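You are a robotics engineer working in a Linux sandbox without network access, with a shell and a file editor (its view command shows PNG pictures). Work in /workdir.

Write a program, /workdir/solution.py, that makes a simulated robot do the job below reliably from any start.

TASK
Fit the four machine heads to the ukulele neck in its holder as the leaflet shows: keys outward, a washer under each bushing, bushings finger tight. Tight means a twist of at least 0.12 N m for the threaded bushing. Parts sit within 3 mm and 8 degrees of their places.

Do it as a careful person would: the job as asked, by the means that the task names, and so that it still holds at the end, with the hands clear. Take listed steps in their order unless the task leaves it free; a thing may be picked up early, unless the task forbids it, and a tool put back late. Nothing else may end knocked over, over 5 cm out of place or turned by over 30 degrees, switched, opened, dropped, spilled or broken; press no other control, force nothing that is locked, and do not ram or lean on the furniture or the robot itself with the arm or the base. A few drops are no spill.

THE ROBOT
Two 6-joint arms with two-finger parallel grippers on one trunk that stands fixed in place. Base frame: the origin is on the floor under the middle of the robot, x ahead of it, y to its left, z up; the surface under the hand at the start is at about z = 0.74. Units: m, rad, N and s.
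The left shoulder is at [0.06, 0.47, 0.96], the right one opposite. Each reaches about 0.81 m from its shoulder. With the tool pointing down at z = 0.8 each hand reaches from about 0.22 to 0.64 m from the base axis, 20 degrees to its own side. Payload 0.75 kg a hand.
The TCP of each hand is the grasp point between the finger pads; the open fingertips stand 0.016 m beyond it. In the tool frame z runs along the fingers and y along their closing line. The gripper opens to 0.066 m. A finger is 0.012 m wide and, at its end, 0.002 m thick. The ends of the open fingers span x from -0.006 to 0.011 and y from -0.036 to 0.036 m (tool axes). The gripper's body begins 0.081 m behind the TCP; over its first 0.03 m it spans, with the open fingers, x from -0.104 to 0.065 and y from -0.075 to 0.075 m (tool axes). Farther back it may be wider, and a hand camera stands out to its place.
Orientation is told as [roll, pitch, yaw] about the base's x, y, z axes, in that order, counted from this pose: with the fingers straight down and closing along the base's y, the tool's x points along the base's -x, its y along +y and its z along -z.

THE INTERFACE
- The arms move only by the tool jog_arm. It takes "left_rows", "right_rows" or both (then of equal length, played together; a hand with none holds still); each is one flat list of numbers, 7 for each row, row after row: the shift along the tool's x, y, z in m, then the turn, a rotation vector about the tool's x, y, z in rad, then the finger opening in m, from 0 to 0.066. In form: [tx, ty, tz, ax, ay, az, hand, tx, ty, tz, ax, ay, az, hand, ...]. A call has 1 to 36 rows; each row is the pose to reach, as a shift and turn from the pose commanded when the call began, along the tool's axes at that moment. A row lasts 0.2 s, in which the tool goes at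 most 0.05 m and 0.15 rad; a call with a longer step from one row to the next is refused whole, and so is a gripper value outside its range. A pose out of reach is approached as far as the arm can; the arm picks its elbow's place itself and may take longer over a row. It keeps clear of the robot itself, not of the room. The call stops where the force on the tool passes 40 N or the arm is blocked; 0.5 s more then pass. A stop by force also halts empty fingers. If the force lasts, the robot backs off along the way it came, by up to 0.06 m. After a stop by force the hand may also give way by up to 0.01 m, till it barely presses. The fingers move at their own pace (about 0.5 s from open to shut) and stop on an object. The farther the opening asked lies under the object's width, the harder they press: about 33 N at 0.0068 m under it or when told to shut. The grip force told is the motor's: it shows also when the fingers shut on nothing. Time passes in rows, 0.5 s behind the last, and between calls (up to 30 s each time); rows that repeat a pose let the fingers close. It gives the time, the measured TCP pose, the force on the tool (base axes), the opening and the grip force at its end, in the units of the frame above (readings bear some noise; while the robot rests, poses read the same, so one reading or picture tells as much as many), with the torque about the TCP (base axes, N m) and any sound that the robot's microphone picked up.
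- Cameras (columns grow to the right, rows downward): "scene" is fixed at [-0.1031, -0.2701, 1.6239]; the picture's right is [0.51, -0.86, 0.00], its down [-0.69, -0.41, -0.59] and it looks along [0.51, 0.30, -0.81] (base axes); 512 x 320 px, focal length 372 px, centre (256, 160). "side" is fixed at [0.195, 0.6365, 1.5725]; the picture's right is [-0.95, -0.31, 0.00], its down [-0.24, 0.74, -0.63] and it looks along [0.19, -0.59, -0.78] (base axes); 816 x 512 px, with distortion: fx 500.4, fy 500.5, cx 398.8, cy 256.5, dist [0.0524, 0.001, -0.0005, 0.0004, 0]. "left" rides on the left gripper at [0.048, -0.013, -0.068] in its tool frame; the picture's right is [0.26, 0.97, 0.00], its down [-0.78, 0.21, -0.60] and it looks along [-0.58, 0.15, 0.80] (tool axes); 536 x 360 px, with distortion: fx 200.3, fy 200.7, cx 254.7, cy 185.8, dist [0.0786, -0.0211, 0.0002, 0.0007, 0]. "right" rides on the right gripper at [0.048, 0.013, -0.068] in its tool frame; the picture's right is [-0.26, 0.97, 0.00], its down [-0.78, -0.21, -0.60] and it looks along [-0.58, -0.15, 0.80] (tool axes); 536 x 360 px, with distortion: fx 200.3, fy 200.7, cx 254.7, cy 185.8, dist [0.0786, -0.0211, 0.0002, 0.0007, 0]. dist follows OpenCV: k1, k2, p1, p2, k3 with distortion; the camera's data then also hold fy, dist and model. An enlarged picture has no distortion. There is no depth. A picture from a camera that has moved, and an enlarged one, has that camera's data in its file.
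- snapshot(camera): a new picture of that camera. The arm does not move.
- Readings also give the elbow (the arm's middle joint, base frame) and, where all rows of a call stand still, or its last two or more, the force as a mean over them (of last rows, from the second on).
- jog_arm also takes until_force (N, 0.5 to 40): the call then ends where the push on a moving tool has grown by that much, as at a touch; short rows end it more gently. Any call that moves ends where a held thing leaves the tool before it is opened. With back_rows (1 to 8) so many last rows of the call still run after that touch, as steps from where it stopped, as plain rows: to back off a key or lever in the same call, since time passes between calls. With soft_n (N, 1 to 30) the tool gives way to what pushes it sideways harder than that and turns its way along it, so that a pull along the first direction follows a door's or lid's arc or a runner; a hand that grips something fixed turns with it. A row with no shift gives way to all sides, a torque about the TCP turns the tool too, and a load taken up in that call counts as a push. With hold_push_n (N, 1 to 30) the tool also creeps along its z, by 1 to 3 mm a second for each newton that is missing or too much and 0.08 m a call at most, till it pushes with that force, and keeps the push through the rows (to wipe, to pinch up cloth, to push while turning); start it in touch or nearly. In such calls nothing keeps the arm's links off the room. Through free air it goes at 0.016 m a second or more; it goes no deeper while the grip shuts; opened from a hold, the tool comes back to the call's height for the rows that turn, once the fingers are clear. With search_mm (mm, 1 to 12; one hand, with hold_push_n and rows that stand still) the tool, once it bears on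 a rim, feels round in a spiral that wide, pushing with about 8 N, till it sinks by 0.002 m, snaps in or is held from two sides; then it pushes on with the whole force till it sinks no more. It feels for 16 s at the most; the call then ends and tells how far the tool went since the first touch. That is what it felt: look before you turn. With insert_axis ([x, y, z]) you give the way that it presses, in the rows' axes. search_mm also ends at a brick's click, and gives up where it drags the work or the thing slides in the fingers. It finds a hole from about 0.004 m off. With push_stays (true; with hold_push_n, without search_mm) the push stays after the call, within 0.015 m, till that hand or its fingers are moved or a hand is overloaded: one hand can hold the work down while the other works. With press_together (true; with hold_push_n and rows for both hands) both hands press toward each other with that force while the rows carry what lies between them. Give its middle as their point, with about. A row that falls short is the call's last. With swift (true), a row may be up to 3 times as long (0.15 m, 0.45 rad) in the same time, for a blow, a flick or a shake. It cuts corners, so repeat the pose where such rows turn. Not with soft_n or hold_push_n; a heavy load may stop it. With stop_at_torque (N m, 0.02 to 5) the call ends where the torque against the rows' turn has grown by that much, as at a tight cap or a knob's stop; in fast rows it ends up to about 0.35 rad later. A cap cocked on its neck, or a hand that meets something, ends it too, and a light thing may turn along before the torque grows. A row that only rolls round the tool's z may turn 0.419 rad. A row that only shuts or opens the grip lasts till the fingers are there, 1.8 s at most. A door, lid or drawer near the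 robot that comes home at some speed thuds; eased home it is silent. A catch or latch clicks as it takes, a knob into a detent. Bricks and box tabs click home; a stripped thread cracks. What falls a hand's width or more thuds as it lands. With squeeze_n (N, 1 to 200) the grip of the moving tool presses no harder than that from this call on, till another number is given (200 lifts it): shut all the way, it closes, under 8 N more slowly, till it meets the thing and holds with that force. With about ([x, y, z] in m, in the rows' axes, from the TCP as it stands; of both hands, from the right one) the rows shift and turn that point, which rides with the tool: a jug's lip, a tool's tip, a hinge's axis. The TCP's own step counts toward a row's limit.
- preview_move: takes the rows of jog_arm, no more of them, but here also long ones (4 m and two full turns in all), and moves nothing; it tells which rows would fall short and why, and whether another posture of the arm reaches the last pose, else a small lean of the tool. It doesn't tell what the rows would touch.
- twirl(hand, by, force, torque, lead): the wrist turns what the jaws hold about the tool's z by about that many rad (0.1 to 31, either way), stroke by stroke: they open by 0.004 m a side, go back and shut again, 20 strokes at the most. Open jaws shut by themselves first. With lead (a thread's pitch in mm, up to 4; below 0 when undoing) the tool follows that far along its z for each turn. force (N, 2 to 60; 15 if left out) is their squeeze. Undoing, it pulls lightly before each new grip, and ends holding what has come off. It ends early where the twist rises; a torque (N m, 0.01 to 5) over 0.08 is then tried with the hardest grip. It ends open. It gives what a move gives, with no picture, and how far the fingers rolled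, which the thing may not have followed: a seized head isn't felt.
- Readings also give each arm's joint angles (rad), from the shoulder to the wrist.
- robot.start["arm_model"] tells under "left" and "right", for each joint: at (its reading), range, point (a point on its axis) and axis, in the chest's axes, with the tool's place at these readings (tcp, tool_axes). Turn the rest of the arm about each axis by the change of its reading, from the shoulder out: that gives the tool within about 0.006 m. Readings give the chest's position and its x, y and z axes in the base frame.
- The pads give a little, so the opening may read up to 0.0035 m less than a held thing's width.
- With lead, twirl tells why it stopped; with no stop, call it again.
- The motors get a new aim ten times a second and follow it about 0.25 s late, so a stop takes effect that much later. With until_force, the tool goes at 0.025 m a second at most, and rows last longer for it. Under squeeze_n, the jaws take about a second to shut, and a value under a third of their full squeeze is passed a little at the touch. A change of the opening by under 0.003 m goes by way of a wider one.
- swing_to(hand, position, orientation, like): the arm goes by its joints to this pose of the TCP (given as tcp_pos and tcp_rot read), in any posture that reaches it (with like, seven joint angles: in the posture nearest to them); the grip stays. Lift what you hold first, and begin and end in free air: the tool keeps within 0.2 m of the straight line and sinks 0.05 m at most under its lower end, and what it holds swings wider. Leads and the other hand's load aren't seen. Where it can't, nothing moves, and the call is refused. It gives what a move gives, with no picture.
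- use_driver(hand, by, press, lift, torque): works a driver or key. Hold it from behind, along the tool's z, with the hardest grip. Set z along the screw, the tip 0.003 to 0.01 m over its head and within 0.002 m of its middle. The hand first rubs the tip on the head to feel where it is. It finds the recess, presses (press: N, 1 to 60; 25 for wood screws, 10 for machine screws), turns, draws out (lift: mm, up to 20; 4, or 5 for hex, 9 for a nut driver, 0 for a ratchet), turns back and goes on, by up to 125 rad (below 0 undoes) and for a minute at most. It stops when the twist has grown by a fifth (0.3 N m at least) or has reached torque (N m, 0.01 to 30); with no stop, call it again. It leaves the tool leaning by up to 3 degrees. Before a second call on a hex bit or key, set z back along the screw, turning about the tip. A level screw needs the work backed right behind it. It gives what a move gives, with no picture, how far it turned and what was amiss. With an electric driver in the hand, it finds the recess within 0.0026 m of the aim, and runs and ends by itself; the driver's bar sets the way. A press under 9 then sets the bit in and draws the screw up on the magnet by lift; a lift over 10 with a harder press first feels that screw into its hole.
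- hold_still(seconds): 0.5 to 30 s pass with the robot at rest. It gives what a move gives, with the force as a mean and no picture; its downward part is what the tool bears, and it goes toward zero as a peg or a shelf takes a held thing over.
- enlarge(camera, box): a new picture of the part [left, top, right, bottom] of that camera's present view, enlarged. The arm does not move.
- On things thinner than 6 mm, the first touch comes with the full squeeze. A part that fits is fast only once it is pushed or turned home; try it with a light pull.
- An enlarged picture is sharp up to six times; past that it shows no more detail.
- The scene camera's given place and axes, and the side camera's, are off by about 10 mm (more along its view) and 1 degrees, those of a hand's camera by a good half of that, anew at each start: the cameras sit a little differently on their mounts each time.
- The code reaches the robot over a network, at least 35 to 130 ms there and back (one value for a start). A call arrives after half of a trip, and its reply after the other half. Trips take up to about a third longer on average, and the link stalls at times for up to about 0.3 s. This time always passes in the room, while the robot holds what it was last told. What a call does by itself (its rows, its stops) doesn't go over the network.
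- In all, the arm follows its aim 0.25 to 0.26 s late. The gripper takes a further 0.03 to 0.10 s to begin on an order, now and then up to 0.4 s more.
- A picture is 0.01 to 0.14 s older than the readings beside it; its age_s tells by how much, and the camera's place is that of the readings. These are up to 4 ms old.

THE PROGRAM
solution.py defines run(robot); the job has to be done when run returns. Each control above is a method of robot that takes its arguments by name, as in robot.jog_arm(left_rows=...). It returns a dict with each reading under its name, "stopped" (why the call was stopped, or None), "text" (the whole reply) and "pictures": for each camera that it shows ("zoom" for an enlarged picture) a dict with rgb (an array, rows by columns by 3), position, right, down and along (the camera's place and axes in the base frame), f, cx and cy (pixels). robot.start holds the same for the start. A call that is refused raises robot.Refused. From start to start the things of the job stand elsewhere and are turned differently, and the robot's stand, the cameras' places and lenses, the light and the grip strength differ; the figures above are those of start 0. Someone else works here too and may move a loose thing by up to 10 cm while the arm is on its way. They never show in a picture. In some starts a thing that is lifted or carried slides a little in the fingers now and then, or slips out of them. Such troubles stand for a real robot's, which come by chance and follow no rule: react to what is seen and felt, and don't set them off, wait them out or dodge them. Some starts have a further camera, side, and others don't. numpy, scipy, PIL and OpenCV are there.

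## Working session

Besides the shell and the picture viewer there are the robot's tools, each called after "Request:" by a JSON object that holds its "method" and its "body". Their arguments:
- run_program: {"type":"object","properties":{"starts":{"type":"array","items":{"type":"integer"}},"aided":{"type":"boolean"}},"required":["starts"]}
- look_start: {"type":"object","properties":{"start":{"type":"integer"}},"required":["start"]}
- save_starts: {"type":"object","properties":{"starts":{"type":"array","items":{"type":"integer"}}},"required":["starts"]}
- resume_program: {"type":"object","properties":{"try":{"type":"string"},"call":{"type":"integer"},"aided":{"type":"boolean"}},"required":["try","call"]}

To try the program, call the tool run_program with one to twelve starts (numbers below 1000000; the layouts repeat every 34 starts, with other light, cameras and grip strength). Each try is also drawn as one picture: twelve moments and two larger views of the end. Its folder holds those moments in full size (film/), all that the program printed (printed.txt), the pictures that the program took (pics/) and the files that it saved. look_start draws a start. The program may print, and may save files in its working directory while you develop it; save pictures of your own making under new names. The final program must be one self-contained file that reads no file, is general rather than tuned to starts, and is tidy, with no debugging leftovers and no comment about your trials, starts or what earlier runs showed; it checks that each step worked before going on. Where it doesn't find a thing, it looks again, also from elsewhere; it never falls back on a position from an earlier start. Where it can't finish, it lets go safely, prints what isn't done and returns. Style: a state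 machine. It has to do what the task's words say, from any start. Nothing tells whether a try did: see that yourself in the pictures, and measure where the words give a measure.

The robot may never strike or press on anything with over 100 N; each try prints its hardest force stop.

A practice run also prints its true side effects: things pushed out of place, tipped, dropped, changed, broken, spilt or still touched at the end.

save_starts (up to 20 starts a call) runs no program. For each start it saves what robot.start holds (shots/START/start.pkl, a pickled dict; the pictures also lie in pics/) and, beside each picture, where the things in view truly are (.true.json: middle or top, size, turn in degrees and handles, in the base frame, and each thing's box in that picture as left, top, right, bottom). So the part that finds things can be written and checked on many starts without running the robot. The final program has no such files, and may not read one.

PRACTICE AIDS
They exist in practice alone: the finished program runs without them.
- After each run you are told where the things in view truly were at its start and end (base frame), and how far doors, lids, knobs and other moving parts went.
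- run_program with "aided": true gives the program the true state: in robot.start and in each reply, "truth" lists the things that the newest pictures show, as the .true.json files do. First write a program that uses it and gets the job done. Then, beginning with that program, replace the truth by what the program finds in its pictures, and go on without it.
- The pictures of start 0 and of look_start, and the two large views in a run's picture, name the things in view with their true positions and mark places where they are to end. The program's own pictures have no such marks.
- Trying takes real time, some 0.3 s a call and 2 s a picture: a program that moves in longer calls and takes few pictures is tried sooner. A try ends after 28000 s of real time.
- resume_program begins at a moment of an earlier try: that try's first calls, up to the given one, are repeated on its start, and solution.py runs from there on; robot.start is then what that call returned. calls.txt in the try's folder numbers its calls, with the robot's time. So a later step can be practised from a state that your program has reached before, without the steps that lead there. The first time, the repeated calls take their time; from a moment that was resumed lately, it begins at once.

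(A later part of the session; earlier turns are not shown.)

```bash
cd /workdir && cat src/p8_job.py
```

```text
# ---------------------------------------------------------------------------------------------
# Handling: what one hand does with one part
# ---------------------------------------------------------------------------------------------

# For turning a bushing: the squeeze, the opening between strokes, and the opening that shows
# that the hexagon has stood still and forced the fingers apart, which takes over 0.2 N m.
SQUEEZE, LOOSE, FORCED = 20, 28 * MM, 17.5 * MM


def spanner(point, yaw, tilt):
    """The tool pose that grips the hexagon of a bushing at that point, just clear of the washer."""
    return pose(point) @ grasp((0, 0, BARREL + 1 + 4 * np.cos(tilt) + 5 * abs(np.sin(tilt))), yaw, tilt, 4)


class Hands(Bench):
    def seat(self, kind, post):
        """The pose of a part that is fitted right."""
        if kind is NECKS:
            return self.holder @ pose(Z * kind.seat)
        return self.holder @ level((*POSTS[post] * MM, kind.seat), np.sign(POSTS[post][1]) * np.pi / 2)

    def assembly(self, *without):
        return [part.body for part in self.parts if part.post is not None and part not in without]

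    # Looking

    def check_hold(self, arm, view=None):
        """Measures how the part sits in the fingers; returns the angle by which that has changed."""
        kind, tool = arm.part.kind, arm.tool
        view = view or arm.look(carry(arm.load, kind.shape.middle + (kind.shape.corners - kind.shape.middle) * 1.5))
        slides = sorted(itertools.product((0, -4, 4), (0, 4, 8, -4), (0, -15, 15, -35, 35)), key=lambda s: norm(s * np.array([4, 4, 1])))
        guesses = (shifted(turned(arm.load, turn(tool[:3, 1] * angle * DEG * (1 if kind.small else 0.15)), carry(tool, PAD)),
                           tool[:3, :3] @ [x, 0, z] * MM) for x, z, angle in slides)
        spread = [2 * MM, 1 * MM, 1.5 * MM, 1 * DEG, 4 * DEG, 3 * DEG]
        reaches = [2.5, 2, 1.5, 1, 0.7, 0.5, 0.5] if kind.small else [5, 4, 3, 2, 1.5, 1, 1]
        fit = best_fit(view, kind.shape, guesses, 0.5, spread, reaches, tool[:3, :3])
        log('inhand', kind.name, 'merit %.2f' % fit.merit, arm.gap, fmt(inverse(arm.load) @ fit.pose)); snap('inhand', view, (kind.shape, fit.pose))  #dev
        if fit.merit < 0.36:
            raise Setback(f"the {kind.name} isn't seen in the fingers")
        change, arm.held = norm(six(inverse(arm.load) @ fit.pose)[3:]), inverse(tool) @ fit.pose
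        view.blockers.append((kind.shape.solids, fit.pose))
        return change

    def sight_seat(self, arm, kind, post):
        """Where the camera sees a part's seat to be, and a close view of it."""
        seat, reaches = self.seat(kind, post), [3, 2, 1.5, 1, 0.7, 0.5, 0.5]
        points = carry(seat, around(0.045))
        view = arm.look(np.vstack([points, carry(arm.load, kind.shape.corners)]) if arm.part else points)
        if arm.part and self.check_hold(arm, view) > 6 * DEG:
            raise Setback(f"the {kind.name} has turned in the fingers")
        neck, head = self.fitted(NECKS), self.fitted(HEADS, post)
        shape, M = (HOLDER, self.holder) if kind is HEADS else (NECK, neck.pose)
        held = view.blockers[:]
        view.blockers += self.assembly(neck) + [(HEAD.solids, seat)] * (kind is HEADS and not arm.part)
        fit = Fit([view], shape, M, [1.5 * MM] * 3 + [0.4 * DEG] * 3, [4] + reaches)
        log('base', 'merit %.2f len %.2f' % (fit.merit, fit.length), fmt(inverse(M) @ fit.pose)); snap('base', view, (shape, fit.pose))  #dev
        if fit.merit < 0.3:
            raise Setback(f"the {kind.name}'s place isn't seen")
        seat = carry(fit.pose @ inverse(M), seat[:3, 3])
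        if kind is HEADS:
            view.blockers = held + self.assembly(head) + [(HOLDER.solids[:1], fit.pose)]
            return seat, view
        view = arm.look(seat + np.vstack([around(0.014), around(0.007) + Z * kind.entry]))
        view.blockers = held
        guess = pose(seat + Z * (kind.entry - POST * MM))
        top = Fit([view], POST_TOP, guess, [1 * MM, 1 * MM, 0.1 * MM] + [0.1 * DEG] * 3, [2.5, 2, 1.5, 1, 0.7, 0.5, 0.4])
        log('post', 'merit %.2f len %.3f' % (top.merit, top.length), (top.pose - guess)[:3, 3] * 1000); snap('post', view, (POST_TOP, top.pose))  #dev
        if top.merit > 0.3:
            seat = seat + (top.pose - guess)[:3, 3]
        view.blockers.append(([prism(ring(4.95), 36, POST)], top.pose))
        return seat, view

    def sight_fitted(self, arm, part, post):
        """Looks for a part at a post. Returns its pose and its offset from its seat, or None."""
        kind = part.kind
        seat, view = self.sight_seat(arm, kind, post)
        yaw = heading((part.pose if kind is BUSHINGS else self.seat(kind, post))[:, 0])
        heights = np.clip(part.pose[2, 3] - self.seat(kind, post)[2, 3], 0, 7 * MM), 0, 3 * MM, 6 * MM
        guesses = (level(seat + Z * height, yaw + spin * DEG) for height in heights
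                   for spin in ((0, 20, -20) if kind is BUSHINGS else (0,)))
        fit = best_fit(view, kind.shape, guesses, 0.58, [1 * MM] * 2 + [3 * MM, 2 * DEG, 2 * DEG, 10 * DEG],
                       [3, 2.5, 2, 1.5, 1, 0.7, 0.5])
        offset = fit.pose[:3, 3] - seat
        log('fitted', kind.name, post, 'merit %.2f' % fit.merit, offset * 1000, 'lean %.1f yaw %.1f' % (lean(fit.pose) / DEG, wrap(heading(fit.pose[:, 0]) - yaw) / DEG)); snap('fitted', view, (kind.shape, fit.pose))  #dev
        return (fit.pose, offset) if fit.merit > kind.least * 0.9 else None

    def judge(self, arm, part, post):
        """Looks whether a part sits right at a post, and notes it. Tells if it is seen there at all."""
        kind, seen = part.kind, self.sight_fitted(arm, part, post)
        if seen:
            M, offset = seen
            sits = norm(offset[:2]) < 2.5 * MM and offset[2] < (8.5 if kind is BUSHINGS else 2.2) * MM and lean(M) < 5 * DEG
            part.pose, part.post = pose(self.seat(kind, post)[:3, 3] + offset, M[:3, :3]), post if sits else None
            part.tight = part.tight and sits and offset[2] < 1.5 * MM
        return bool(seen)

    # Picking up and putting down

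    def pick_up(self, arm, part, grip):
        kind = part.kind
        self.use(arm)
        arm.grip(kind.opening, squeeze_n=200)
        for _ in range(3):
            self.travel(arm, shifted(part.pose @ grip, Z * 0.04), blind=norm(arm.tool[:3, 3] - part.middle) > 0.1)
            expected = part.pose @ grip
            if not self.examine(arm, part):
                self.parts.remove(part)
                raise Setback(f"the {kind.name} is no longer there")
            goal, terrain = part.pose @ grip, self.terrain(part)
            if np.isinf(effort(arm, goal[None], (kind.opening, kind.width), terrain, 6 * MM)[0]):
                raise Setback(f"the {kind.name} doesn't lie as it seemed to")
            if norm((goal - expected)[:3, 3]) < 5 * MM:
                break
        # Where the fingertips have next to no room, they feel for the ground.
        above = 2.5 * MM * (kind is WASHERS and terrain.hand_room(goal, kind.width, terrain.heights) < 1.5 * MM)
        arm.move(shifted(goal, Z * 0.02), shifted(goal, Z * above), pace=0.008)
        arm.hover(carry(goal, PAD) + Z * above, PAD, 0.7 * MM, 1.0 * MM, 8)
        if above:
            arm.sink(PAD, 5 * MM)
        arm.grip(0.0)
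        log('gap', arm.gap, fmt(inverse(goal) @ arm.tool))  #dev
        if not -3.5 * MM < arm.gap - kind.width < 2.5 * MM:
            arm.grip(kind.opening)
            self.parts.remove(part)
            raise Setback(f"the fingers missed the {kind.name}")
        arm.part, arm.held, arm.picked_at = part, inverse(arm.tool) @ part.pose, goal
        arm.held[1, 3] -= carry(arm.held, carry(grip, PAD))[1]
        arm.lift(0.02)
        self.check_hold(arm)

    def bring(self, arm, goal, height, pace=0.008, **options):
        """Moves the held part in a straight line to some height over a pose."""
        arm.move(shifted(goal, Z * height) @ inverse(arm.held), pace=pace, **options)

    def carry_over(self, arm, goal, height):
        self.use(arm)
        self.travel(arm, shifted(goal, Z * height) @ inverse(arm.held))

    def let_go(self, arm):
        part = arm.part
        part.pose, arm.part = arm.load, None
        arm.grip(part.kind.opening)
        arm.lift(0.025, 0.008)
        return part

    def put_down(self, arm, goal):
        kind = arm.part.kind
        self.carry_over(arm, goal, 0.03)
        self.bring(arm, goal, 0.012)
        view = arm.look(carry(goal, around(0.07 if kind is WASHERS else kind.shape.size * 1.6)))
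        if self.check_hold(arm, view) > 6 * DEG:
            raise Setback(f"the {kind.name} has turned in the fingers")
        if kind is WASHERS:
            board = self.loose(BOARDS)[0]
            view.blockers += self.blockers(arm.part)
            fit = Fit([view], BOARD, board.pose, [2 * MM] * 2 + [1 * MM, 0.004, 0.004, 0.02], [4, 3, 2, 1.5, 1, 0.7, 0.7])
            log('board', 'merit %.2f' % fit.merit, fmt(inverse(board.pose) @ fit.pose)); snap('board', view, (BOARD, fit.pose))  #dev
            if fit.merit > 0.3:
                goal = pose((fit.pose @ inverse(board.pose) @ goal)[:3, 3], goal[:3, :3])
        self.bring(arm, goal, 2.5 * MM, 0.005)
        arm.hover(goal[:3, 3] + Z * 2 * MM, arm.held[:3, 3], 0.8 * MM, 1 * MM, 8)
        arm.sink(arm.held[:3, 3], 3.5 * MM)
        log('down', fmt(inverse(goal) @ arm.load))  #dev
        self.let_go(arm).pose = goal

    def put_back(self, arm):
        """Lets go, low over the place that it came from, of a part whose pose in the fingers isn't known."""
        if arm.gap > 1 * MM:
            self.travel(arm, shifted(arm.picked_at, Z * 0.04))
            arm.move(shifted(arm.picked_at, Z * 0.006), pace=0.005, learn=0)
        self.parts.remove(self.let_go(arm))

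    # Fitting

    def enter(self, arm, goal, post):
        """Brings the held part past the entry of its place; returns its seat as seen."""
        kind = arm.part.kind
        self.carry_over(arm, goal, kind.entry + 0.025)
        for attempt in range(12):
            if attempt % 3 == 0:
                self.bring(arm, goal, kind.entry + (8 if kind is HEADS else 16) * MM)
                seat = pose(self.sight_seat(arm, kind, post)[0], goal[:3, :3])
            aim = shifted(seat, (attempt > 1) * 0.6 * MM * np.array([np.cos(2.4 * attempt), np.sin(2.4 * attempt), 0]))
            self.bring(arm, aim, kind.entry + 3 * MM, 0.005)
            arm.hover(aim[:3, 3] + Z * (kind.entry + 2.5 * MM), arm.held[:3, 3], 0.5 * MM)
            before = (arm.load - seat)[:3, 3] * 1000  #dev
            arm.sink(arm.held[:3, 3], 10 * MM)
            log('SUNK', kind.name, arm.side, post, attempt, 'tilt %.0f' % (np.arccos(-arm.tool[2, 2]) / DEG), before, (arm.load - seat)[:3, 3] * 1000, 'in' if arm.load[2, 3] - seat[2, 3] < kind.entry - 3.2 * MM else 'BLOCKED')  #dev
            if arm.load[2, 3] - seat[2, 3] < kind.entry - 3.2 * MM:
                return seat
            arm.lift(0.011, 0.004)
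        raise Setback(f"the {kind.name} doesn't go in")

    def fit_part(self, arm, goal, post):
        kind = arm.part.kind
        seat = self.enter(arm, goal, post)
        if kind is WASHERS:
            # It is let go well centred, for the bushing to pass through, with the fingertips just clear.
            height = 2 * MM - carry(inverse(arm.held), hand_points(round(kind.width, 3))[0])[:, 2].min()
            self.bring(arm, seat, height, 0.005)
            arm.hover(seat[:3, 3] + Z * height, arm.held[:3, 3], 0.8 * MM)
            seat[:3, 3] = self.sight_seat(arm, kind, post)[0]
            arm.hover(seat[:3, 3] + Z * height, arm.held[:3, 3], 0.3 * MM)
        elif kind is BUSHINGS:
            self.bring(arm, seat, 4.5 * MM, 0.003, learn=0)
        log('release', (arm.load - seat)[:3, 3] * 1000)  #dev
        part = self.let_go(arm)
        part.pose = shifted(self.seat(kind, post), Z * 6 * MM * (kind is BUSHINGS))
        part.pose[:3, :3] = goal[:3, :3]
        if not self.judge(arm, part, post):
            self.parts.remove(part)
        if part.post is None:
            raise Setback(f"the {kind.name} doesn't sit right")

    def sight_neck(self, watcher, arm, guess):
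        """The neck's pose, as the other hand's camera sees it over the holder."""
        view = watcher.look(np.vstack([carry(guess, NECK.solids[0].corners), carry(self.holder, HOLDER.solids[1].corners)]))
        view.blockers.append((hand_solids(arm.gap) + PALM, arm.tool))
        neck = Fit([view], NECK, guess, [3 * MM] * 3 + [1 * DEG] * 3, [6, 5, 4, 3, 2, 1.5, 1, 0.7, 0.7])
        view.blockers += [(NECK.solids, neck.pose)] + self.assembly(self.fitted(NECKS))
        holder = Fit([view], HOLDER, self.holder, [1.5 * MM] * 3 + [0.3 * DEG] * 3, [3, 2, 1.5, 1, 0.7, 0.7])
        seen = self.holder @ inverse(holder.pose) @ neck.pose
        log('neck %.2f holder %.2f' % (neck.merit, holder.merit), 'off', fmt(inverse(self.seat(NECKS, 0)) @ seen), 'from guess', fmt(inverse(guess) @ seen)); snap('neck', view, (NECK, neck.pose), (HOLDER, holder.pose))  #dev
        if min(neck.merit, holder.merit) < 0.3:
            raise Setback("the neck isn't seen over the holder")
        return seen

    def fit_neck(self, arm, goal):
        watcher, entry = self.arms[1 - self.arms.index(arm)], NECKS.entry
        self.carry_over(arm, goal, entry + 0.025)
        self.bring(arm, goal, entry + 0.01)
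        self.check_hold(arm)
        point = goal[:3, 3] + Z * 0.02
        tools = self.vantages(watcher, point, (0.2, 0.24), (14,), range(-40, 41, 10), range(0, 50, 5))
        tools = tools[(tools[:, :3, 3] - point) @ goal[:3, 0] > 0.04]
        if not len(tools):
            raise Setback("the other hand can't watch the neck")
        self.out.add(watcher)
        watcher.grip(WIDE)
        self.travel(watcher, tools[tools[:, 2, 2].argmin()], blind=True)
        for height in (entry + 5 * MM, entry + 4 * MM, entry - 6 * MM, 12 * MM, 12 * MM, 0.0):
            arm.held = inverse(arm.tool) @ self.sight_neck(watcher, arm, arm.load)
            self.bring(arm, goal, height, 0.004, learn=float(height > entry))
            if arm.load[2, 3] - goal[2, 3] > height + 5 * MM:
                raise Setback("the neck catches on the posts")
            if height > entry or height == 12 * MM:
                arm.hover(goal[:3, 3] + Z * height, arm.held[:3, 3], 0.6 * MM)
        arm.held = inverse(arm.tool) @ self.sight_neck(watcher, arm, arm.load)
        if arm.load[2, 3] - goal[2, 3] > 4.5 * MM:
            raise Setback("the neck catches on the heads")
        part = self.let_go(arm)
        part.pose = self.sight_neck(watcher, arm, goal)
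        if norm((part.pose - goal)[:3, 3]) > 2.8 * MM or lean(part.pose) > 2 * DEG:
            raise Setback("the neck doesn't sit right")
        part.pose, part.post = level((*part.pose[:2, 3], goal[2, 3]), heading(part.pose[:, 0])), 0

    # Screwing

    def room_to_turn(self, part):
        """The arm, the middle yaw and the tilt with which strokes of a sixth of a turn are easiest."""
        tilts, yaws = np.arange(-10, 56, 5) * DEG, np.arange(0, 360, 10) * DEG
        tools = np.array([[spanner(self.seat(BUSHINGS, part.post)[:3, 3], yaw, tilt) for yaw in yaws] for tilt in tilts])
        terrain = self.terrain(*(other for other in self.parts if other.kind.small and other.post == part.post))
        costs = np.array([effort(arm, tools, (LOOSE, BUSHINGS.width), terrain, 3 * MM) for arm in self.arms])
        costs = sum(np.roll(costs if abs(k) < 4 else np.minimum(costs, 20), k, axis=2) for k in range(-4, 5))
        if np.isinf(costs.min()):
            raise Setback("no hand has room to turn the bushing")
        arm, tilt, yaw = np.unravel_index(costs.argmin(), costs.shape)
        log('SPANNER', part.post, self.arms[arm].side, 'tilt', tilts[tilt] / DEG, 'yaw', yaws[yaw] / DEG, 'cost %.1f' % (costs.min() / 9))  #dev
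        return self.arms[arm], yaws[yaw], tilts[tilt]

    def screw_down(self, part):
        """Turns a bushing, stroke by stroke, until it stands still on its seat and forces the fingers apart."""
        arm, middle, tilt = self.room_to_turn(part)
        point, yaw, heights, forced = part.pose[:3, 3], middle, [], False

        def swing_round(to, opening, **options):
            nonlocal yaw
            yaws = np.linspace(yaw, to, int(abs(to - yaw) / (6.1 * DEG)) + 2)[1:]
            joints = arm.path([spanner(point, y, tilt) for y in yaws], 0.04)
            joints = [arm.command - arm.lead] * 2 * (opening != arm.opening) + joints + joints[-1:]
            arm.drive(joints, [opening] * len(joints), **options)
            yaw = to

        self.use(arm)
        arm.grip(LOOSE)
        self.travel(arm, shifted(spanner(point, yaw, tilt), Z * 0.03))
        while True:
            seen = self.sight_fitted(arm, part, part.post)
            if not seen:
                raise Setback("the bushing isn't seen on its post")
            point, height = seen[0][:3, 3], seen[1][2]
            part.pose = level(self.seat(BUSHINGS, part.post)[:3, 3] + Z * height, heading(seen[0][:, 0]))
            if forced and height < 1.3 * MM:
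                break
            if len(heights) > 2 and heights[-3] - height < 0.8 * MM:
                raise Setback("the bushing doesn't go down")
            start = middle + 35 * DEG - (middle + 35 * DEG - heading(part.pose[:, 0])) % (60 * DEG)
            if not heights:
                arm.move(spanner(point, yaw, tilt), pace=0.008)
            heights.append(height)
            for _ in range(7):
                swing_round(start, LOOSE)
                arm.hover(carry(spanner(point, yaw, tilt), PAD), PAD, 1.2 * MM, 0.9 * MM, 6)
                for end in (middle, middle - 30 * DEG):
                    if end < yaw:
                        swing_round(end, 0.0, learn=0, squeeze_n=SQUEEZE)
                        log('  stroke', 'gap %.1f' % (arm.gap * 1000), 'torque', _rec.last[arm.side + '_torque'][2], (carry(arm.tool, PAD) - carry(spanner(point, yaw, tilt), PAD)) * 1000, _rec.last.get('sound', '')) #dev
                        forced = arm.gap > FORCED
                    if forced:
                        break
                if forced:
                    break
                part.pose = turned(part.pose, turn(Z * (yaw - start)), part.pose[:3, 3])
                point, start = point - Z * (start - yaw) / (2 * np.pi) * MM, middle + 30 * DEG
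            swing_round(middle, LOOSE)
        part.tight = True
        arm.lift(0.03)


# ---------------------------------------------------------------------------------------------
# The job, as a state machine
# ---------------------------------------------------------------------------------------------

State = enum.Enum("State", "CALIBRATE SURVEY CHOOSE PICK PLACE TIGHTEN INSPECT RECOVER GIVE_UP FINISH")
# So many setbacks and regrasps may follow one another without a part getting fitted.
PATIENCE = 12


class Job(Hands):
    """Each state is a method that returns the next state."""

    def __init__(self, robot):
        super().__init__(robot)
        self.calibrated, self.move, self.inspected = False, None, HEADS
        self.tries, self.setbacks, self.best = 0, 0, 0

    def open_posts(self, kind):
        return [post for post in range(kind.count) if not self.fitted(kind, post)]

    def slack_bushings(self):
        return [part for part in self.parts if part.kind is BUSHINGS and part.post is not None and not part.tight]

    def stage(self):
        """The kind of part whose turn it is."""
        return next((kind for kind in FITTINGS if self.open_posts(kind)), None)

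    def next_move(self, kind):
        """The best move toward the open post that is hardest to get at."""
        planner, options = Planner(self.arms, kind, self.setbacks), []
        starts = {part: planner.start(part, self.terrain(part)) for part in self.in_hand() or self.loose(kind)}
        for post in self.open_posts(kind):
            yaws = np.arange(0, 360 if kind in (WASHERS, BUSHINGS) else 1, 10) * DEG
            goals = [self.seat(kind, post) @ level((0, 0, 0), yaw) for yaw in yaws]
            terrain = self.terrain(*self.loose(NECKS)) if kind is NECKS else self.terrain(self.fitted(HEADS, post))
            raised = shifted(np.array(goals), Z * 6 * MM * (kind in (WASHERS, BUSHINGS)))
            options.append((2 * planner.efforts(raised, terrain), goals, post))
        stops = between = None
        for final, goals, post in sorted(options, key=lambda option: -option[0][..., :-1].min()):
            move = planner.best(starts, goals, post, final)
            if move.cost > final.min() + 7:
                if stops is None:
                    steepest = max(lean(planner.holding.load if planner.holding else part.pose) for part in starts)
                    stops = self.stops(kind, steepest + 50 * DEG)
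                    between = planner.efforts(stops, self.terrain()) if stops else None
                if stops:
                    move = min(move, planner.detour(starts, stops, between, final), key=lambda move: move.cost)
            if np.isfinite(move.cost):
                return move
        return None

    def do_calibrate(self):
        self.calibrate()
        self.calibrated = True
        return State.SURVEY

    def do_survey(self):
        self.survey()
        return State.CHOOSE

    def do_choose(self):
        kind = self.stage()
        if self.slack_bushings():
            return State.TIGHTEN
        if kind is not self.inspected and kind is not WASHERS:
            return State.INSPECT
        if kind is None:
            return State.FINISH
        if not self.loose(kind):
            raise Setback(f"no {kind.name} was found")
        self.move = self.next_move(kind)
        if self.move is None:
            for arm in self.arms:
                if arm.part:
                    self.put_back(arm)
            raise Setback(f"no {kind.name} can be taken to its place")
        m = self.move; log('PLAN', kind.name, m.arm.side, 'post', m.post, 'cost %.1f' % m.cost, 'held' if m.arm.part else 'from %s lean %.0f tilt %.0f' % (m.part.middle * 1000, lean(m.part.pose) / DEG, np.arccos(-(m.part.pose @ m.grip)[2, 2]) / DEG), 'to', m.goal[:3, 3] * 1000, 'lean %.0f' % (lean(m.goal) / DEG))  #dev
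        return State.PLACE if self.in_hand() else State.PICK

    def do_pick(self):
        self.pick_up(self.move.arm, self.move.part, self.move.grip)
        return State.CHOOSE

    def do_place(self):
        _, part, arm, _, goal, post = self.move
        if post is None:
            self.tries += 1
            self.put_down(arm, goal)
        elif part.kind is NECKS:
            self.fit_neck(arm, goal)
        else:
            self.fit_part(arm, goal, post)
        return State.CHOOSE

    def do_tighten(self):
        self.screw_down(self.slack_bushings()[0])
        return State.CHOOSE

    def do_inspect(self):
        """Looks at what is uppermost at each post, and whether a lost part has landed there."""
        doubts = []
        for post in range(4):
            for kind in (BUSHINGS, WASHERS) if self.fitted(NECKS) else (HEADS,):
                part = self.fitted(kind, post)
                if part or kind is self.stage() and self.missing([kind]):
                    doubts.append((part or Part(kind, self.seat(kind, post)), post))
                if part:
                    break
        arm = self.arms[0]
        self.use(arm)
        arm.grip(WIDE)
        point = self.holder[:3, 3] + Z * 0.04
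        tools = self.vantages(arm, point, (0.17,), (18,), range(-90, 91, 15), range(5, 41, 5))
        for tool in varied(arm, tools, 3):
            self.travel(arm, tool, blind=True)
            for part, post in doubts[:]:
                known = part in self.parts
                if self.judge(arm, part, post) and (part.post is not None or not known):
                    doubts.remove((part, post))
                    self.parts += [part] * (not known)
            if not any(part in self.parts for part, _ in doubts):
                break
        self.parts = [part for part in self.parts if (part, part.post) not in doubts]
        self.inspected = self.stage()
        return State.SURVEY if self.inspected and self.missing([self.inspected]) else State.CHOOSE

    def do_recover(self):
        """Takes the hands out of the work, and finds out what they hold."""
        for arm in self.arms:
            if arm not in self.out:
                continue
            if not arm.part and arm.opening < 0.02:
                arm.grip(min(arm.gap + 0.012, WIDE))
            if not arm.part or arm.gap > 1 * MM:
                arm.lift(np.clip(0.86 - arm.tool[2, 3], 0.005, 0.045), 0.008)
            if arm.part:
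                try:
                    self.check_hold(arm)
                except Setback:
                    self.put_back(arm)
        if not self.calibrated:
            return State.CALIBRATE
        if self.in_hand():
            return State.CHOOSE
        if self.missing([BOARDS]):
            return State.SURVEY
        return State.INSPECT if self.missing([self.stage() or BUSHINGS]) or self.slack_bushings() else State.CHOOSE

    def do_give_up(self):
        for arm in self.arms:
            if arm.part:
                self.put_back(arm)
        return State.FINISH

    def do_finish(self):
        for arm in self.arms:
            if not arm.part and arm.opening < 0.02:
                arm.grip(LOOSE)
            self.park(arm)

    def run(self):
        state = State.CALIBRATE
        for _ in range(1000):
            log('STATE', state.name, 'time', _rec.time, 'cpu %.0f' % time.process_time())  #dev
            try:
                state = getattr(self, "do_" + state.name.lower())()
            except Setback as setback:
                print(f"{state.name.capitalize()}: {setback}.")
                log('SETBACK', setback)  #dev
                self.tries, self.setbacks = self.tries + 1, self.setbacks + 1
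                state = {State.GIVE_UP: State.FINISH, State.FINISH: None}.get(state, State.RECOVER)
            done = sum((part.post is not None) + part.tight for part in self.parts)
            if done > self.best:
                self.best, self.tries = done, 0
            if state is None:
                break
            if self.tries > PATIENCE and state is not State.FINISH:
                state = State.GIVE_UP
        left = [f"{kind.name}: {len(self.open_posts(kind))} not fitted" for kind in FITTINGS if self.open_posts(kind)]
        left += [f"bushing: {len(self.slack_bushings())} not tight"] * bool(self.slack_bushings())
        print("Not done - " + "; ".join(left) + "." if left else "Done: all parts are fitted and the bushings are tight.")


def run(robot):
    Job(robot).run()
```

```bash
cd /workdir && cat src/p1_geometry.py src/p2_shapes.py src/p2b_things.py
```

```text
"""Fits four machine heads, the neck, four washers and four bushings together in the holder."""
import collections
import enum
import functools
import itertools
import re

import cv2
import numpy as np

# ---------------------------------------------------------------------------------------------
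# Geometry. A pose is a 4 x 4 matrix; lengths are in metres and angles in radians.
# ---------------------------------------------------------------------------------------------

MM, DEG = 1e-3, np.pi / 180
X, Y, Z = np.eye(3)


def unit(v):
    v = np.asarray(v, float)
    return v / (np.linalg.norm(v, axis=-1, keepdims=True) + 1e-12)


def norm(v):
    return np.linalg.norm(v, axis=-1)


def wrap(angle, period=2 * np.pi):
    return (angle + period / 2) % period - period / 2


def turn(vector):
    """The rotation matrix of a rotation vector."""
    return cv2.Rodrigues(np.array(vector, float))[0]


def turn_vector(R):
    """The rotation vector of a rotation matrix."""
    w = np.array([R[2, 1] - R[1, 2], R[0, 2] - R[2, 0], R[1, 0] - R[0, 1]]) / 2
    sine, cosine = np.sqrt(w @ w), (np.trace(R) - 1) / 2
    if cosine < -0.99:
        return cv2.Rodrigues(np.ascontiguousarray(R))[0].ravel()
    return w * (np.arctan2(sine, cosine) / sine if sine > 1e-9 else 1.0)


def swing(a, b):
    """The shortest rotation that takes direction a to direction b."""
    axis = np.cross(a, b)
    return turn(unit(axis) * np.arctan2(norm(axis), np.dot(a, b)))


def pose(p=(0, 0, 0), R=np.eye(3)):
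    M = np.eye(4)
    M[:3, :3], M[:3, 3] = R, p
    return M


def squared(p, axes):
    """The pose with three axes that were told with few digits."""
    u, _, v = np.linalg.svd(np.transpose(axes))
    return pose(p, u @ v)


def level(p, yaw):
    return pose(p, turn(Z * yaw))


def inverse(M):
    return pose(-M[:3, :3].T @ M[:3, 3], M[:3, :3].T)


def carry(M, points):
    return np.asarray(points) @ M[:3, :3].T + M[:3, 3]


def nudge(x):
    """The pose of six numbers: a shift and a rotation vector."""
    return pose(x[:3], turn(x[3:]))


def six(M):
    return np.concatenate([M[:3, 3], turn_vector(M[:3, :3])])


def shifted(M, by):
    M = M.copy()
    M[..., :3, 3] += by
    return M


def turned(M, R, about):
    return pose(about + R @ (M[:3, 3] - about), R @ M[:3, :3])


def heading(v):
    return np.arctan2(v[1], v[0])


def lean(M):
    """The angle between a pose's z axis and the vertical."""
    return np.arccos(np.clip(M[2, 2], -1, 1))


# ---------------------------------------------------------------------------------------------
# Shapes: sets of edges that can be looked for in a picture. Outlines are given in millimetres.
# ---------------------------------------------------------------------------------------------


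def ring(radius, middle=(0, 0), corners=24):
    angles = np.arange(corners) * 2 * np.pi / corners
    return np.c_[np.cos(angles), np.sin(angles)] * radius * (1 + (4 / corners ** 2) * (corners > 6)) + middle


def box(x0, x1, y0, y1):
    return np.array([(x0, y0), (x1, y0), (x1, y1), (x0, y1)], float)


def oblong(a, b, middle=(0, 0), radius=0.0):
    corners = box(radius - a, a - radius, radius - b, b - radius) + middle
    if not radius:
        return corners
    return np.vstack([corner + radius * np.c_[np.cos(t), np.sin(t)] for k, corner in enumerate(corners)
                      for t in [(np.linspace(0, 1, 5) + k + 2) * np.pi / 2]])


def mirrored(half):
    """The outline of a thing that is the same on both sides of its x axis."""
    half = np.array(half, float)
    return np.vstack([half * [1, -1], half[::-1][half[::-1, 1] > 0]])


def at(outline, z):
    return np.c_[outline, np.broadcast_to(z, len(outline))] * MM


def drawn(points, closed=True):
    """Edges that are seen from anywhere above: start, end, both faces' normals and smoothness."""
    edges = np.c_[points, np.roll(points, -1, 0), np.tile([0, 0, 1, 0, 0, 1, 0], (len(points), 1))]
    return edges if closed else edges[:-1]


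class Solid:
    """A convex body between two outlines, with holes through it and the rims that show."""

    def __init__(self, lower, upper, holes=(), rims=("lower", "upper")):
        self.lower, self.upper, self.holes, self.rims = lower, upper, holes, rims
        self.corners = np.vstack([lower, upper])
        self.sides = unit(np.cross(np.roll(lower, -1, 0) - lower, upper - lower) * 1e6)
        spokes = upper - upper.mean(0)
        self.top = unit(np.cross(spokes, np.roll(spokes, -1, 0)).sum(0) * 1e6)
        self.normals = np.vstack([self.sides, self.top, -self.top])
        self.offsets = (self.normals @ self.corners.T).max(1)

    def edges(self, hollow=False):
        sides, one = -self.sides if hollow else self.sides, np.ones((len(self.lower), 1))
        edges = [np.c_[rim, np.roll(rim, -1, 0), sides, one * face, 0 * one]
                 for name, rim, face in (("lower", self.lower, -self.top), ("upper", self.upper, self.top))
                 if name in self.rims]
        if not hollow:
            before = np.roll(sides, 1, 0)
            edges.append(np.c_[self.lower, self.upper, sides, before, (sides * before).sum(1) > 0.85])
        return np.vstack(edges + [hole.edges(True) for hole in self.holes])

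    def span(self, points, eye):
        along = (eye - points) @ self.normals.T
        share = (self.offsets - points @ self.normals.T) / np.where(abs(along) < 1e-12, 1e-12, along)
        return np.where(along < 0, share, -9).max(1), np.where(along >= 0, share, 9).min(1)

    def hides(self, points, eye):
        enter, leave = self.span(points, eye)
        enter = np.maximum(enter, 0)
        hidden = (enter + 1e-3 < leave) & (enter < 1)
        for hole in self.holes:
            first, last = hole.span(points, eye)
            hidden &= (first > enter + 1e-3) | (last < leave - 1e-3)
        return hidden


def hidden_by(solids, points, eye):
    hidden = np.zeros(len(points), bool)
    for solid in solids:
        hidden |= solid.hides(points, eye)
    return hidden


def prism(outline, z0, z1, holes=(), rims=("lower", "upper"), top=None):
    return Solid(at(outline, z0), at(outline if top is None else top, z1), holes, rims)


class Shape:
    """Points along the edges of some solids, and along further lines, some millimetres apart."""

    def __init__(self, solids, lines=(), step=1.5):
        self.solids, self.step, self.cache = solids, step * MM, {}
        edges = np.vstack([solid.edges() for solid in solids] + list(lines))
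        runs = edges[:, 3:6] - edges[:, :3]
        counts = np.maximum(1, np.round(norm(runs) / self.step)).astype(int)
        index = np.repeat(np.arange(len(edges)), counts)
        share = np.concatenate([(np.arange(n) + 0.5) / n for n in counts])
        self.points = edges[index, :3] + runs[index] * share[:, None]
        self.tangents, self.lengths = unit(runs[index]), (norm(runs) / counts)[index]
        self.faces, self.smooth = edges[index, 6:12].reshape(-1, 2, 3), edges[index, 12] > 0
        self.corners = np.vstack([edges[:, :3], edges[:, 3:6]])
        self.middle = (self.corners.min(0) + self.corners.max(0)) / 2
        self.size = norm(self.corners - self.middle).max()

    def seen(self, eye):
        """The indices of the points that show from a place in the shape's frame."""
        facing = np.einsum("nij,nj->ni", self.faces, eye - self.points) > 0
        index = np.flatnonzero(np.where(self.smooth, facing.sum(1) == 1, facing.any(1)))
        lifted = self.points[index] + 0.15 * MM * unit(self.faces[index].sum(1))
        return index[~hidden_by(self.solids, lifted, eye)]

    def sketch(self, eye, count=110):
        """Some of the seen points, spread evenly over the picture; near places share one answer."""
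        key = tuple(np.round(unit(eye - self.middle) * 8))
        if key not in self.cache:
            index = self.seen(self.middle + unit(key) * norm(eye - self.middle))
            flat = (self.points[index] @ swing(Z, unit(key)))[:, :2]
            index = index[np.sort(np.unique(np.round(flat / self.step), axis=0, return_index=True)[1])]
            self.cache[key] = index[np.linspace(0, len(index) - 1, min(count, len(index))).astype(int)]
        return self.cache[key]
# Each thing's origin lies on its underside; the holder's and the neck's amid the four posts.
POSTS = np.array([(27, 23), (27, -23), (-27, 23), (-27, -23)], float)
RIDGES = np.array([(x, -25) for x in (-67.5, -22.5, 22.5, 67.5)])
PLATE, NEST, BODY, POST, HEADSTOCK, WASHER_TOP, BARREL, HEX = 18.0, 24.0, 16.0, 50.0, 14.0, 1.6, 7.0, 13.5
UPPER = ("upper",)


def holder_shape():
    pockets = [prism(oblong(15.36, 12.38, post), PLATE, NEST) for post in POSTS]
    return Shape([prism(oblong(52, 40.5), PLATE, NEST, pockets), prism(box(-70.3, 74.5, -79.5, 79.5), 0, PLATE, rims=UPPER)],
                 [drawn(at(ring(11.8, post * [1, 60.25 / 23]), PLATE)) for post in POSTS]
                 + [drawn(at([(-72, y), (-130, y)], PLATE), False) for y in (-45, 45)], step=2.5)


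def tail_shape():
    cheeks = [prism(box(-375, -335, *edges), PLATE, 44, rims=UPPER) for edges in ((-39.5, -32), (32, 39.5))]
    return Shape([prism(box(-385, -70.3, -45, 45), 0, PLATE, rims=UPPER),
                  prism(box(-375, -335, -32, 32), PLATE, PLATE + BODY, rims=UPPER), *cheeks], step=3)


def head_shape():
    """The key points along x."""
    stem = [at(ring(2.1, (0, 10.3), 12), x)[:, [2, 0, 1]] for x in (11.7, 26.6)]
    key = mirrored([(26.6, 3.7), (36.1, 11.5), (43.3, 9.8), (45.3, 6.4)])
    return Shape([prism(oblong(11.7, 14.7, radius=4.4), 0, BODY), prism(ring(5.7), BODY, 23.5, rims=UPPER),
                  prism(ring(4.95), 23.5, 40, rims=()), prism(ring(4.95), 46.5, 48, rims=()),
                  prism(ring(4.95), 48, POST, top=ring(3.8), rims=UPPER), Solid(*stem, rims=()),
                  prism(key, 8.7, 12.8)], step=1.2)


def neck_shape():
    outline = mirrored([(-71, 23), (-63.8, 25.8), (-49.7, 38.7), (0, 37.8), (46, 40.3), (55.2, 39), (68.1, 6)])
    frets = -78 - 520 * (1 - 2 ** (-np.arange(1, 15) / 12))
    return Shape([prism(outline, 0, HEADSTOCK, [prism(ring(7.05, post), 0, HEADSTOCK) for post in POSTS], UPPER),
                  prism(mirrored([(-377.5, 26.4), (-78, 22)]), 0, 24.9, rims=UPPER),
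                  prism(box(-78, -74, -22, 22), 21, 27.6, rims=UPPER)],
                 [drawn(at([(x + side, -21), (x + side, 21)], 25.6), False) for x in frets for side in (-0.9, 0.9)],
                 step=2.5)


def board_shape():
    return Shape([prism(oblong(90, 55), 0, 10, rims=UPPER)]
                 + [prism(oblong(3.75, 20, ridge), 10, 18, rims=UPPER) for ridge in RIDGES]
                 + [prism(ring(4, (x, 28), 16), 10, 18, rims=UPPER) for x, _ in RIDGES], step=3)


def bushing_shape():
    """The hexagon's corners lie on x, so its flats face y."""
    return Shape([prism(ring(9.82, corners=6), BARREL, HEX, [prism(ring(5.2), BARREL, HEX, rims=UPPER)]),
                  prism(ring(5.75), 0, BARREL, [prism(ring(5.2), 0, BARREL, rims=("lower",))])], step=0.8)


def leaflet_shape():
    """The lower half of the leaning card with its print, from the middle of its foot; it leans along y."""
    lines = [[(-211, 140), (-211, 0), (211, 0), (211, 140)], [(-202, 139.5), (202, 139.5)],
             *([(x, 7), (x, 139.5)] for x in (-101, 51)),
             [(152, 52), (57, 52), (57, 79), (152, 79), (152, 89), (196, 89), (196, 40), (152, 40)]]
    return Shape([], [drawn(at(line, 0) @ turn(X * 60 * DEG).T, False) for line in lines], step=6)


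HOLDER, TAIL, HEAD, NECK = holder_shape(), tail_shape(), head_shape(), neck_shape()
BOARD, BUSHING, LEAFLET = board_shape(), bushing_shape(), leaflet_shape()
LEAFLET_STEPS = [prism(box(-215, 215, y - 3, 195), 0, (y + 8) * np.tan(60 * DEG)) for y in range(0, 150, 8)]
POST_TOP = Shape([prism(ring(4.95), 32, 40, rims=()), *HEAD.solids[3:5]], step=0.6)
WASHER = Shape([prism(ring(10.5, corners=40), 0, WASHER_TOP, [prism(ring(6.47, corners=40), 0, WASHER_TOP)])])


def hand_solids(gap):
    """Each finger's tip and root, in the tool frame."""
    solids = []
    for side in (-1, 1):
        def section(x0, x1, y0, y1, z):
            return at(box(x0, x1, *sorted(side * (gap / MM / 2 + np.array([y0, y1])))), z)
        knuckle = section(-12.2, 14.7, 2.9, 15.6, -15)
        solids += [Solid(knuckle, section(-1.4, 8.5, 0, 1.7, 16)), Solid(section(-37, 30, 3, 42, -75), knuckle)]
    return solids


# The point between the pads' ends that hovering steers, in the tool frame.
PAD = np.array([3.5, 0, 12]) * MM
# The gripper's rail, its two cameras and the wrist, in the tool frame.
PALM = [prism(box(-27, 22, -75, 75), -103, -75), prism(box(25, 67, -25, 25), -100, -64),
        prism(box(-112, -30, -30, 30), -142, -93), prism(oblong(40, 40), -250, -103)]
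# The platform that carries the arms, in the base frame.
PLATFORM = [prism(box(-200, 178, -800, 800), 0, 830)]
```

```bash
cd /workdir && cat src/p3_vision.py
```

```text
# ---------------------------------------------------------------------------------------------
# Vision
# ---------------------------------------------------------------------------------------------


def camera_pose(picture):
    return squared(picture["position"], [picture["right"], picture["down"], picture["along"]])


def sample(image, pixels):
    pixels = pixels.astype(np.float32)
    return cv2.remap(image, pixels[..., 0], pixels[..., 1], cv2.INTER_LINEAR, borderMode=cv2.BORDER_REPLICATE)


def slopes(image):
    return [cv2.Sobel(image, -1, *order, scale=1 / 8) for order in ((1, 0), (0, 1))]


class View:
    """An undistorted picture with its camera's pose and the things that stand in its way."""

    def __init__(self, picture, camera, blockers=()):
        self.rgb, self.f, self.camera = picture["rgb"], picture["f"], camera
        self.centre = np.array([picture["cx"], picture["cy"]]) - 0.5
        self.size = np.array(self.rgb.shape[1::-1])
        self.blockers, self.cache = list(blockers), {}

    def image(self, blur):
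        return cv2.GaussianBlur(np.log(self.rgb.astype(np.float32) + 12), (0, 0), blur)

    def gradient(self, blur):
        """The slopes of the log colours, scaled to a step's height, and the level of their noise."""
        if blur not in self.cache:
            field = np.dstack(slopes(self.image(blur))) * np.float32(2.5 * np.hypot(blur, 0.7))
            self.cache = {blur: (field, np.quantile(norm(field[::5, ::5]), 0.35))}
        return self.cache[blur]

    def hidden(self, points):
        hidden = np.zeros(len(points), bool)
        for solids, M in self.blockers:
            hidden |= hidden_by(solids, carry(inverse(M), points), carry(inverse(M), self.camera[:3, 3]))
        return hidden

    def pixels(self, points):
        P = carry(inverse(self.camera), points)
        return self.f * P[..., :2] / np.maximum(P[..., 2:], 1e-4) + self.centre

    def shows(self, points, border=4):
        pixels = self.pixels(points)
        return ((pixels > border) & (pixels < self.size - border)).all(-1) & ~self.hidden(points)

    def grey(self, shape, M):
        """Whether a shape's upper faces look like metal there, and not like wood."""
        points = carry(M, np.vstack([0.85 * solid.upper + 0.15 * solid.upper.mean(0) for solid in shape.solids]))
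        colours = np.log(sample(self.rgb, self.pixels(points)[None])[0] + 12.0)
        return np.median(colours[:, 0] - colours[:, 2]) < 0.48

    def edges(self, shape, M, reach):
        """For each seen point of a shape: its Jacobian, the way to the nearest edge, a weight."""
        index = shape.seen(carry(inverse(M), self.camera[:3, 3]))
        index = index[self.shows(carry(M, shape.points[index]))]
        if len(index) < 4:
            return np.zeros((0, 6)), np.zeros(0), np.zeros(0), np.zeros(0)
        points = carry(M, shape.points[index])
        pixels = self.pixels(points)
        along = unit(self.pixels(points + 1e-4 * shape.tangents[index] @ M[:3, :3].T) - pixels)
        across = along[:, ::-1] * [1, -1]
        scale = carry(inverse(self.camera), points)[:, 2] / self.f
        wide = max(reach / np.median(scale), 1.5)
        field, noise = self.gradient(1.0 if wide < 7 else 1.8)
        steps = np.linspace(-1, 1, 2 * int(min(2 * wide, 16)) + 3) * (wide + 0.5)
        line = pixels[:, None] + across[:, None] * steps[:, None]
        slope = sum(sample(field, line + along[:, None] * k) for k in (-2, 0, 2)).reshape(*line.shape, 3) / 3
        strength = norm(np.einsum("nkdc,nd->nkc", slope, across))
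        skew = norm(np.einsum("nkdc,nd->nkc", slope, along))
        floor = 0.012 + 1.2 * noise
        peaks = (strength > np.roll(strength, 1, 1)) & (strength >= np.roll(strength, -1, 1))
        merit = peaks * (skew < 0.45 * strength) * np.clip(strength / floor - 1, 0, None)
        merit = (merit / (merit + 2))[:, 1:-1]
        rows = np.arange(len(index))
        best = (merit * np.exp(-(steps[1:-1] / wide) ** 2)).argmax(1)
        a, b, c = (strength[rows, best + k] for k in range(3))
        offset = steps[best + 1] + (steps[1] - steps[0]) * np.clip((a - c) / np.minimum(a - 2 * b + c, -1e-9) / 2, -1, 1)
        normal = np.c_[across, -(across * (pixels - self.centre)).sum(1) / self.f] @ self.camera[:3, :3].T
        return (np.c_[normal, np.cross(points - M[:3, 3], normal)], offset * scale,
                np.minimum(3 * merit[rows, best], 1), shape.lengths[index])


class Fit:
    """A shape's pose, refined on the edges in some views.

    spread says how far the first guess may be off, along and about the given axes; reaches say, in
    millimetres, how far the edges are sought in each round. quality is the share of them that match.
    """

    def __init__(self, views, shape, guess, spread, reaches, axes=np.eye(3)):
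        both = np.kron(np.eye(2), axes)
        prior = both @ np.diag(1 / np.square(spread)) @ both.T
        M = guess
        for reach in np.array(reaches) * MM:
            J, offset, found, length = map(np.concatenate, zip(*(view.edges(shape, M, reach) for view in views)))
            off = np.r_[M[:3, 3] - guess[:3, 3], turn_vector(M[:3, :3] @ guess[:3, :3].T)]
            step = np.zeros(6)
            for width in (0.8, 0.55, 0.4, 0.3):
                miss = (offset - J @ step) / (width * reach)
                weight = found * length / (1 + miss ** 2) ** 2 / (4 * MM * (0.3 * reach) ** 2)
                self.information = J.T * weight @ J
                step = np.linalg.solve(self.information + prior, J.T @ (weight * offset) - prior @ off)
            M = pose(M[:3, 3] + step[:3], turn(step[3:]) @ M[:3, :3])
        self.pose, self.length = M, length.sum()
        matched = found * length * (abs(offset - J @ step) < 0.5 * reach)
        self.quality = matched.sum() / (self.length + 1e-9)
        # The merit also counts the quality among the edges of the direction that matches worst.
        shares = (J[:, :3] @ views[0].camera[:3, :2] @ ring(1, corners=16)[:8].T) ** 4
        self.merit = (self.quality + (matched @ shares / (length @ shares + 1e-9)).min()) / 2


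def best_fit(view, shape, guesses, enough, *options):
    """The best fit from some first guesses; it stops at one whose merit is enough."""
    fits = []
    for guess in guesses:
        fits.append(Fit([view], shape, guess, *options))
        if fits[-1].merit > enough:
            break
    return max(fits, key=lambda fit: fit.merit)


class Plan:
    """A view's edges, sorted by direction, on a level grid of squares at some height."""

    CELL = 20

    def __init__(self, view, low, high, z, grain, pad=90):
        self.view, self.low, self.z, self.grain, self.pad = view, np.array(low), z, grain, pad
        self.counts = np.ceil((np.array(high) - low) / grain).astype(int)
        grid = np.dstack(np.meshgrid(*(np.arange(-self.pad, n + self.pad) for n in self.counts)))
        points = np.dstack([grid * grain + low, np.full(grid.shape[:2], z)])
        coarse = points[2::4, 2::4]
        self.open = view.shows(coarse.reshape(-1, 3), 1).reshape(coarse.shape[:2]).astype(np.uint8)
        self.open = cv2.resize(self.open, None, fx=4, fy=4, interpolation=cv2.INTER_NEAREST)
        self.open = cv2.erode(np.pad(self.open, (0, 4))[:grid.shape[0], :grid.shape[1]], np.ones((5, 5)))
        if not self.open.any():
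            self.maps, self.busy = np.zeros((8, *self.open.shape), np.int8), self.open
            return
        fine = view.f * grain / np.median(norm(points[self.open > 0] - view.camera[:3, 3]))
        image = cv2.GaussianBlur(sample(view.image(max(0.5, 0.45 * fine)), view.pixels(points)), (0, 0), 0.6)
        gx, gy = slopes(image)
        angle = np.arctan2(2 * (gx * gy).sum(2), (gx * gx - gy * gy).sum(2)) / 2
        strength, step = np.sqrt((gx * gx + gy * gy).sum(2)), np.dstack([np.cos(angle), np.sin(angle)])
        ahead, behind = (sample(strength, grid + self.pad + step * k) for k in (1, -1))
        sharp = strength - np.minimum(*(sample(strength, grid + self.pad + step * k) for k in (2.5, -2.5)))
        floor = 0.004 + np.quantile(strength[self.open > 0], 0.35)
        edge = (strength >= np.maximum(ahead, behind)) * self.open * np.clip(sharp / floor / 2.5 - 0.3, 0, 1)
        maps = []
        for k in range(8):
            near = np.clip(1.7 - abs(wrap(angle - k * np.pi / 8, np.pi)) / (np.pi / 12), 0, 1)
            maps.append(cv2.GaussianBlur(cv2.dilate((edge * near).astype(np.float32), np.ones((3, 3))), (0, 0), 0.8))
        maps = np.array(maps)
        self.maps = np.round(100 * (maps - 0.7 * maps.mean(0) - 0.3 * np.roll(maps, 4, 0))).astype(np.int8)
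        self.busy = cv2.blur(edge.astype(np.float32), (21, 21))

    def cast(self, points):
        """The squares in which the camera sees these points."""
        eye = self.view.camera[:3, 3]
        flat = eye[:2] + (points[..., :2] - eye[:2]) * (eye[2] - self.z) / np.maximum(eye[2] - points[..., 2:], 0.01)
        return (flat - self.low) / self.grain + self.pad

    def trace(self, shape, M, shifts=0):
        """The squares and the directions of a shape's seen edges."""
        index = shape.sketch((self.view.camera[:3, 3] - M[:3, 3]) @ M[:3, :3])
        points = carry(M, shape.points[index]) + shifts
        squares = self.cast(points)
        along = self.cast(points + 1e-4 * shape.tangents[index] @ M[:3, :3].T) - squares
        bins = np.round(np.arctan2(along[..., 1], along[..., 0]) * 8 / np.pi + 4).astype(int) % 8
        return np.round(squares).astype(int), bins

    def best(self, shape, rests, shifts):
        """The best match of a tall shape, whose looks change too much from place to place for a scan."""
        matches = []
        for rest in rests:
            squares, bins = self.trace(shape, rest, shifts[:, None])
            squares = np.clip(squares, 0, np.array(self.maps.shape[:0:-1]) - 1)
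            scores = self.maps[bins, squares[..., 1], squares[..., 0]].mean(1) / 65
            matches.append((scores.max(), shifted(rest, shifts[scores.argmax()])))
        return max(matches, key=lambda match: match[0])

    def scan(self, shape, rests, least):
        """Each cell's best match, as (score, pose); rests are the poses to try round the origin."""
        matches = []
        windows = np.lib.stride_tricks.sliding_window_view(self.maps, (2 * self.CELL,) * 2, (1, 2))
        limit = np.array(windows.shape[2:0:-1]) - 1
        for cell in itertools.product(*(range(0, n, 2 * self.CELL) for n in self.counts)):
            x, y = np.array(cell) + self.pad
            region = np.s_[y:y + 2 * self.CELL, x:x + 2 * self.CELL]
            if shape.size < self.CELL * 2 * self.grain and (self.busy[region] * self.open[region]).max() < 0.025:
                continue
            middle = np.r_[(np.array(cell) + self.CELL) * self.grain + self.low, 0]
            best = least, None
            for rest in rests:
                M = shifted(rest, middle)
                squares, bins = self.trace(shape, M)
                corner = np.clip(squares - self.CELL, 0, limit)
                # The edges along the main direction and those across it have to match both.
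                waves = np.exp(0.25j * np.pi * bins)
                along = (waves * waves.sum().conj()).real > 0
                scores = np.minimum(*(windows[bins[group], corner[group, 1], corner[group, 0]].sum(0, dtype=np.int16)
                                      / np.float32(65 * group.sum() + 1) for group in (along, ~along)))
                row, column = divmod(scores.argmax(), 2 * self.CELL)
                score = float(scores[row, column])
                if score > best[0]:
                    best = score, shifted(M, np.array([column - self.CELL, row - self.CELL, 0]) * self.grain)
            if best[1] is not None:
                matches.append(best)
        return sorted(matches, key=lambda match: -match[0])


def spun(rest, yaws):
    return [level((0, 0, 0), yaw) @ rest for yaw in yaws]
```

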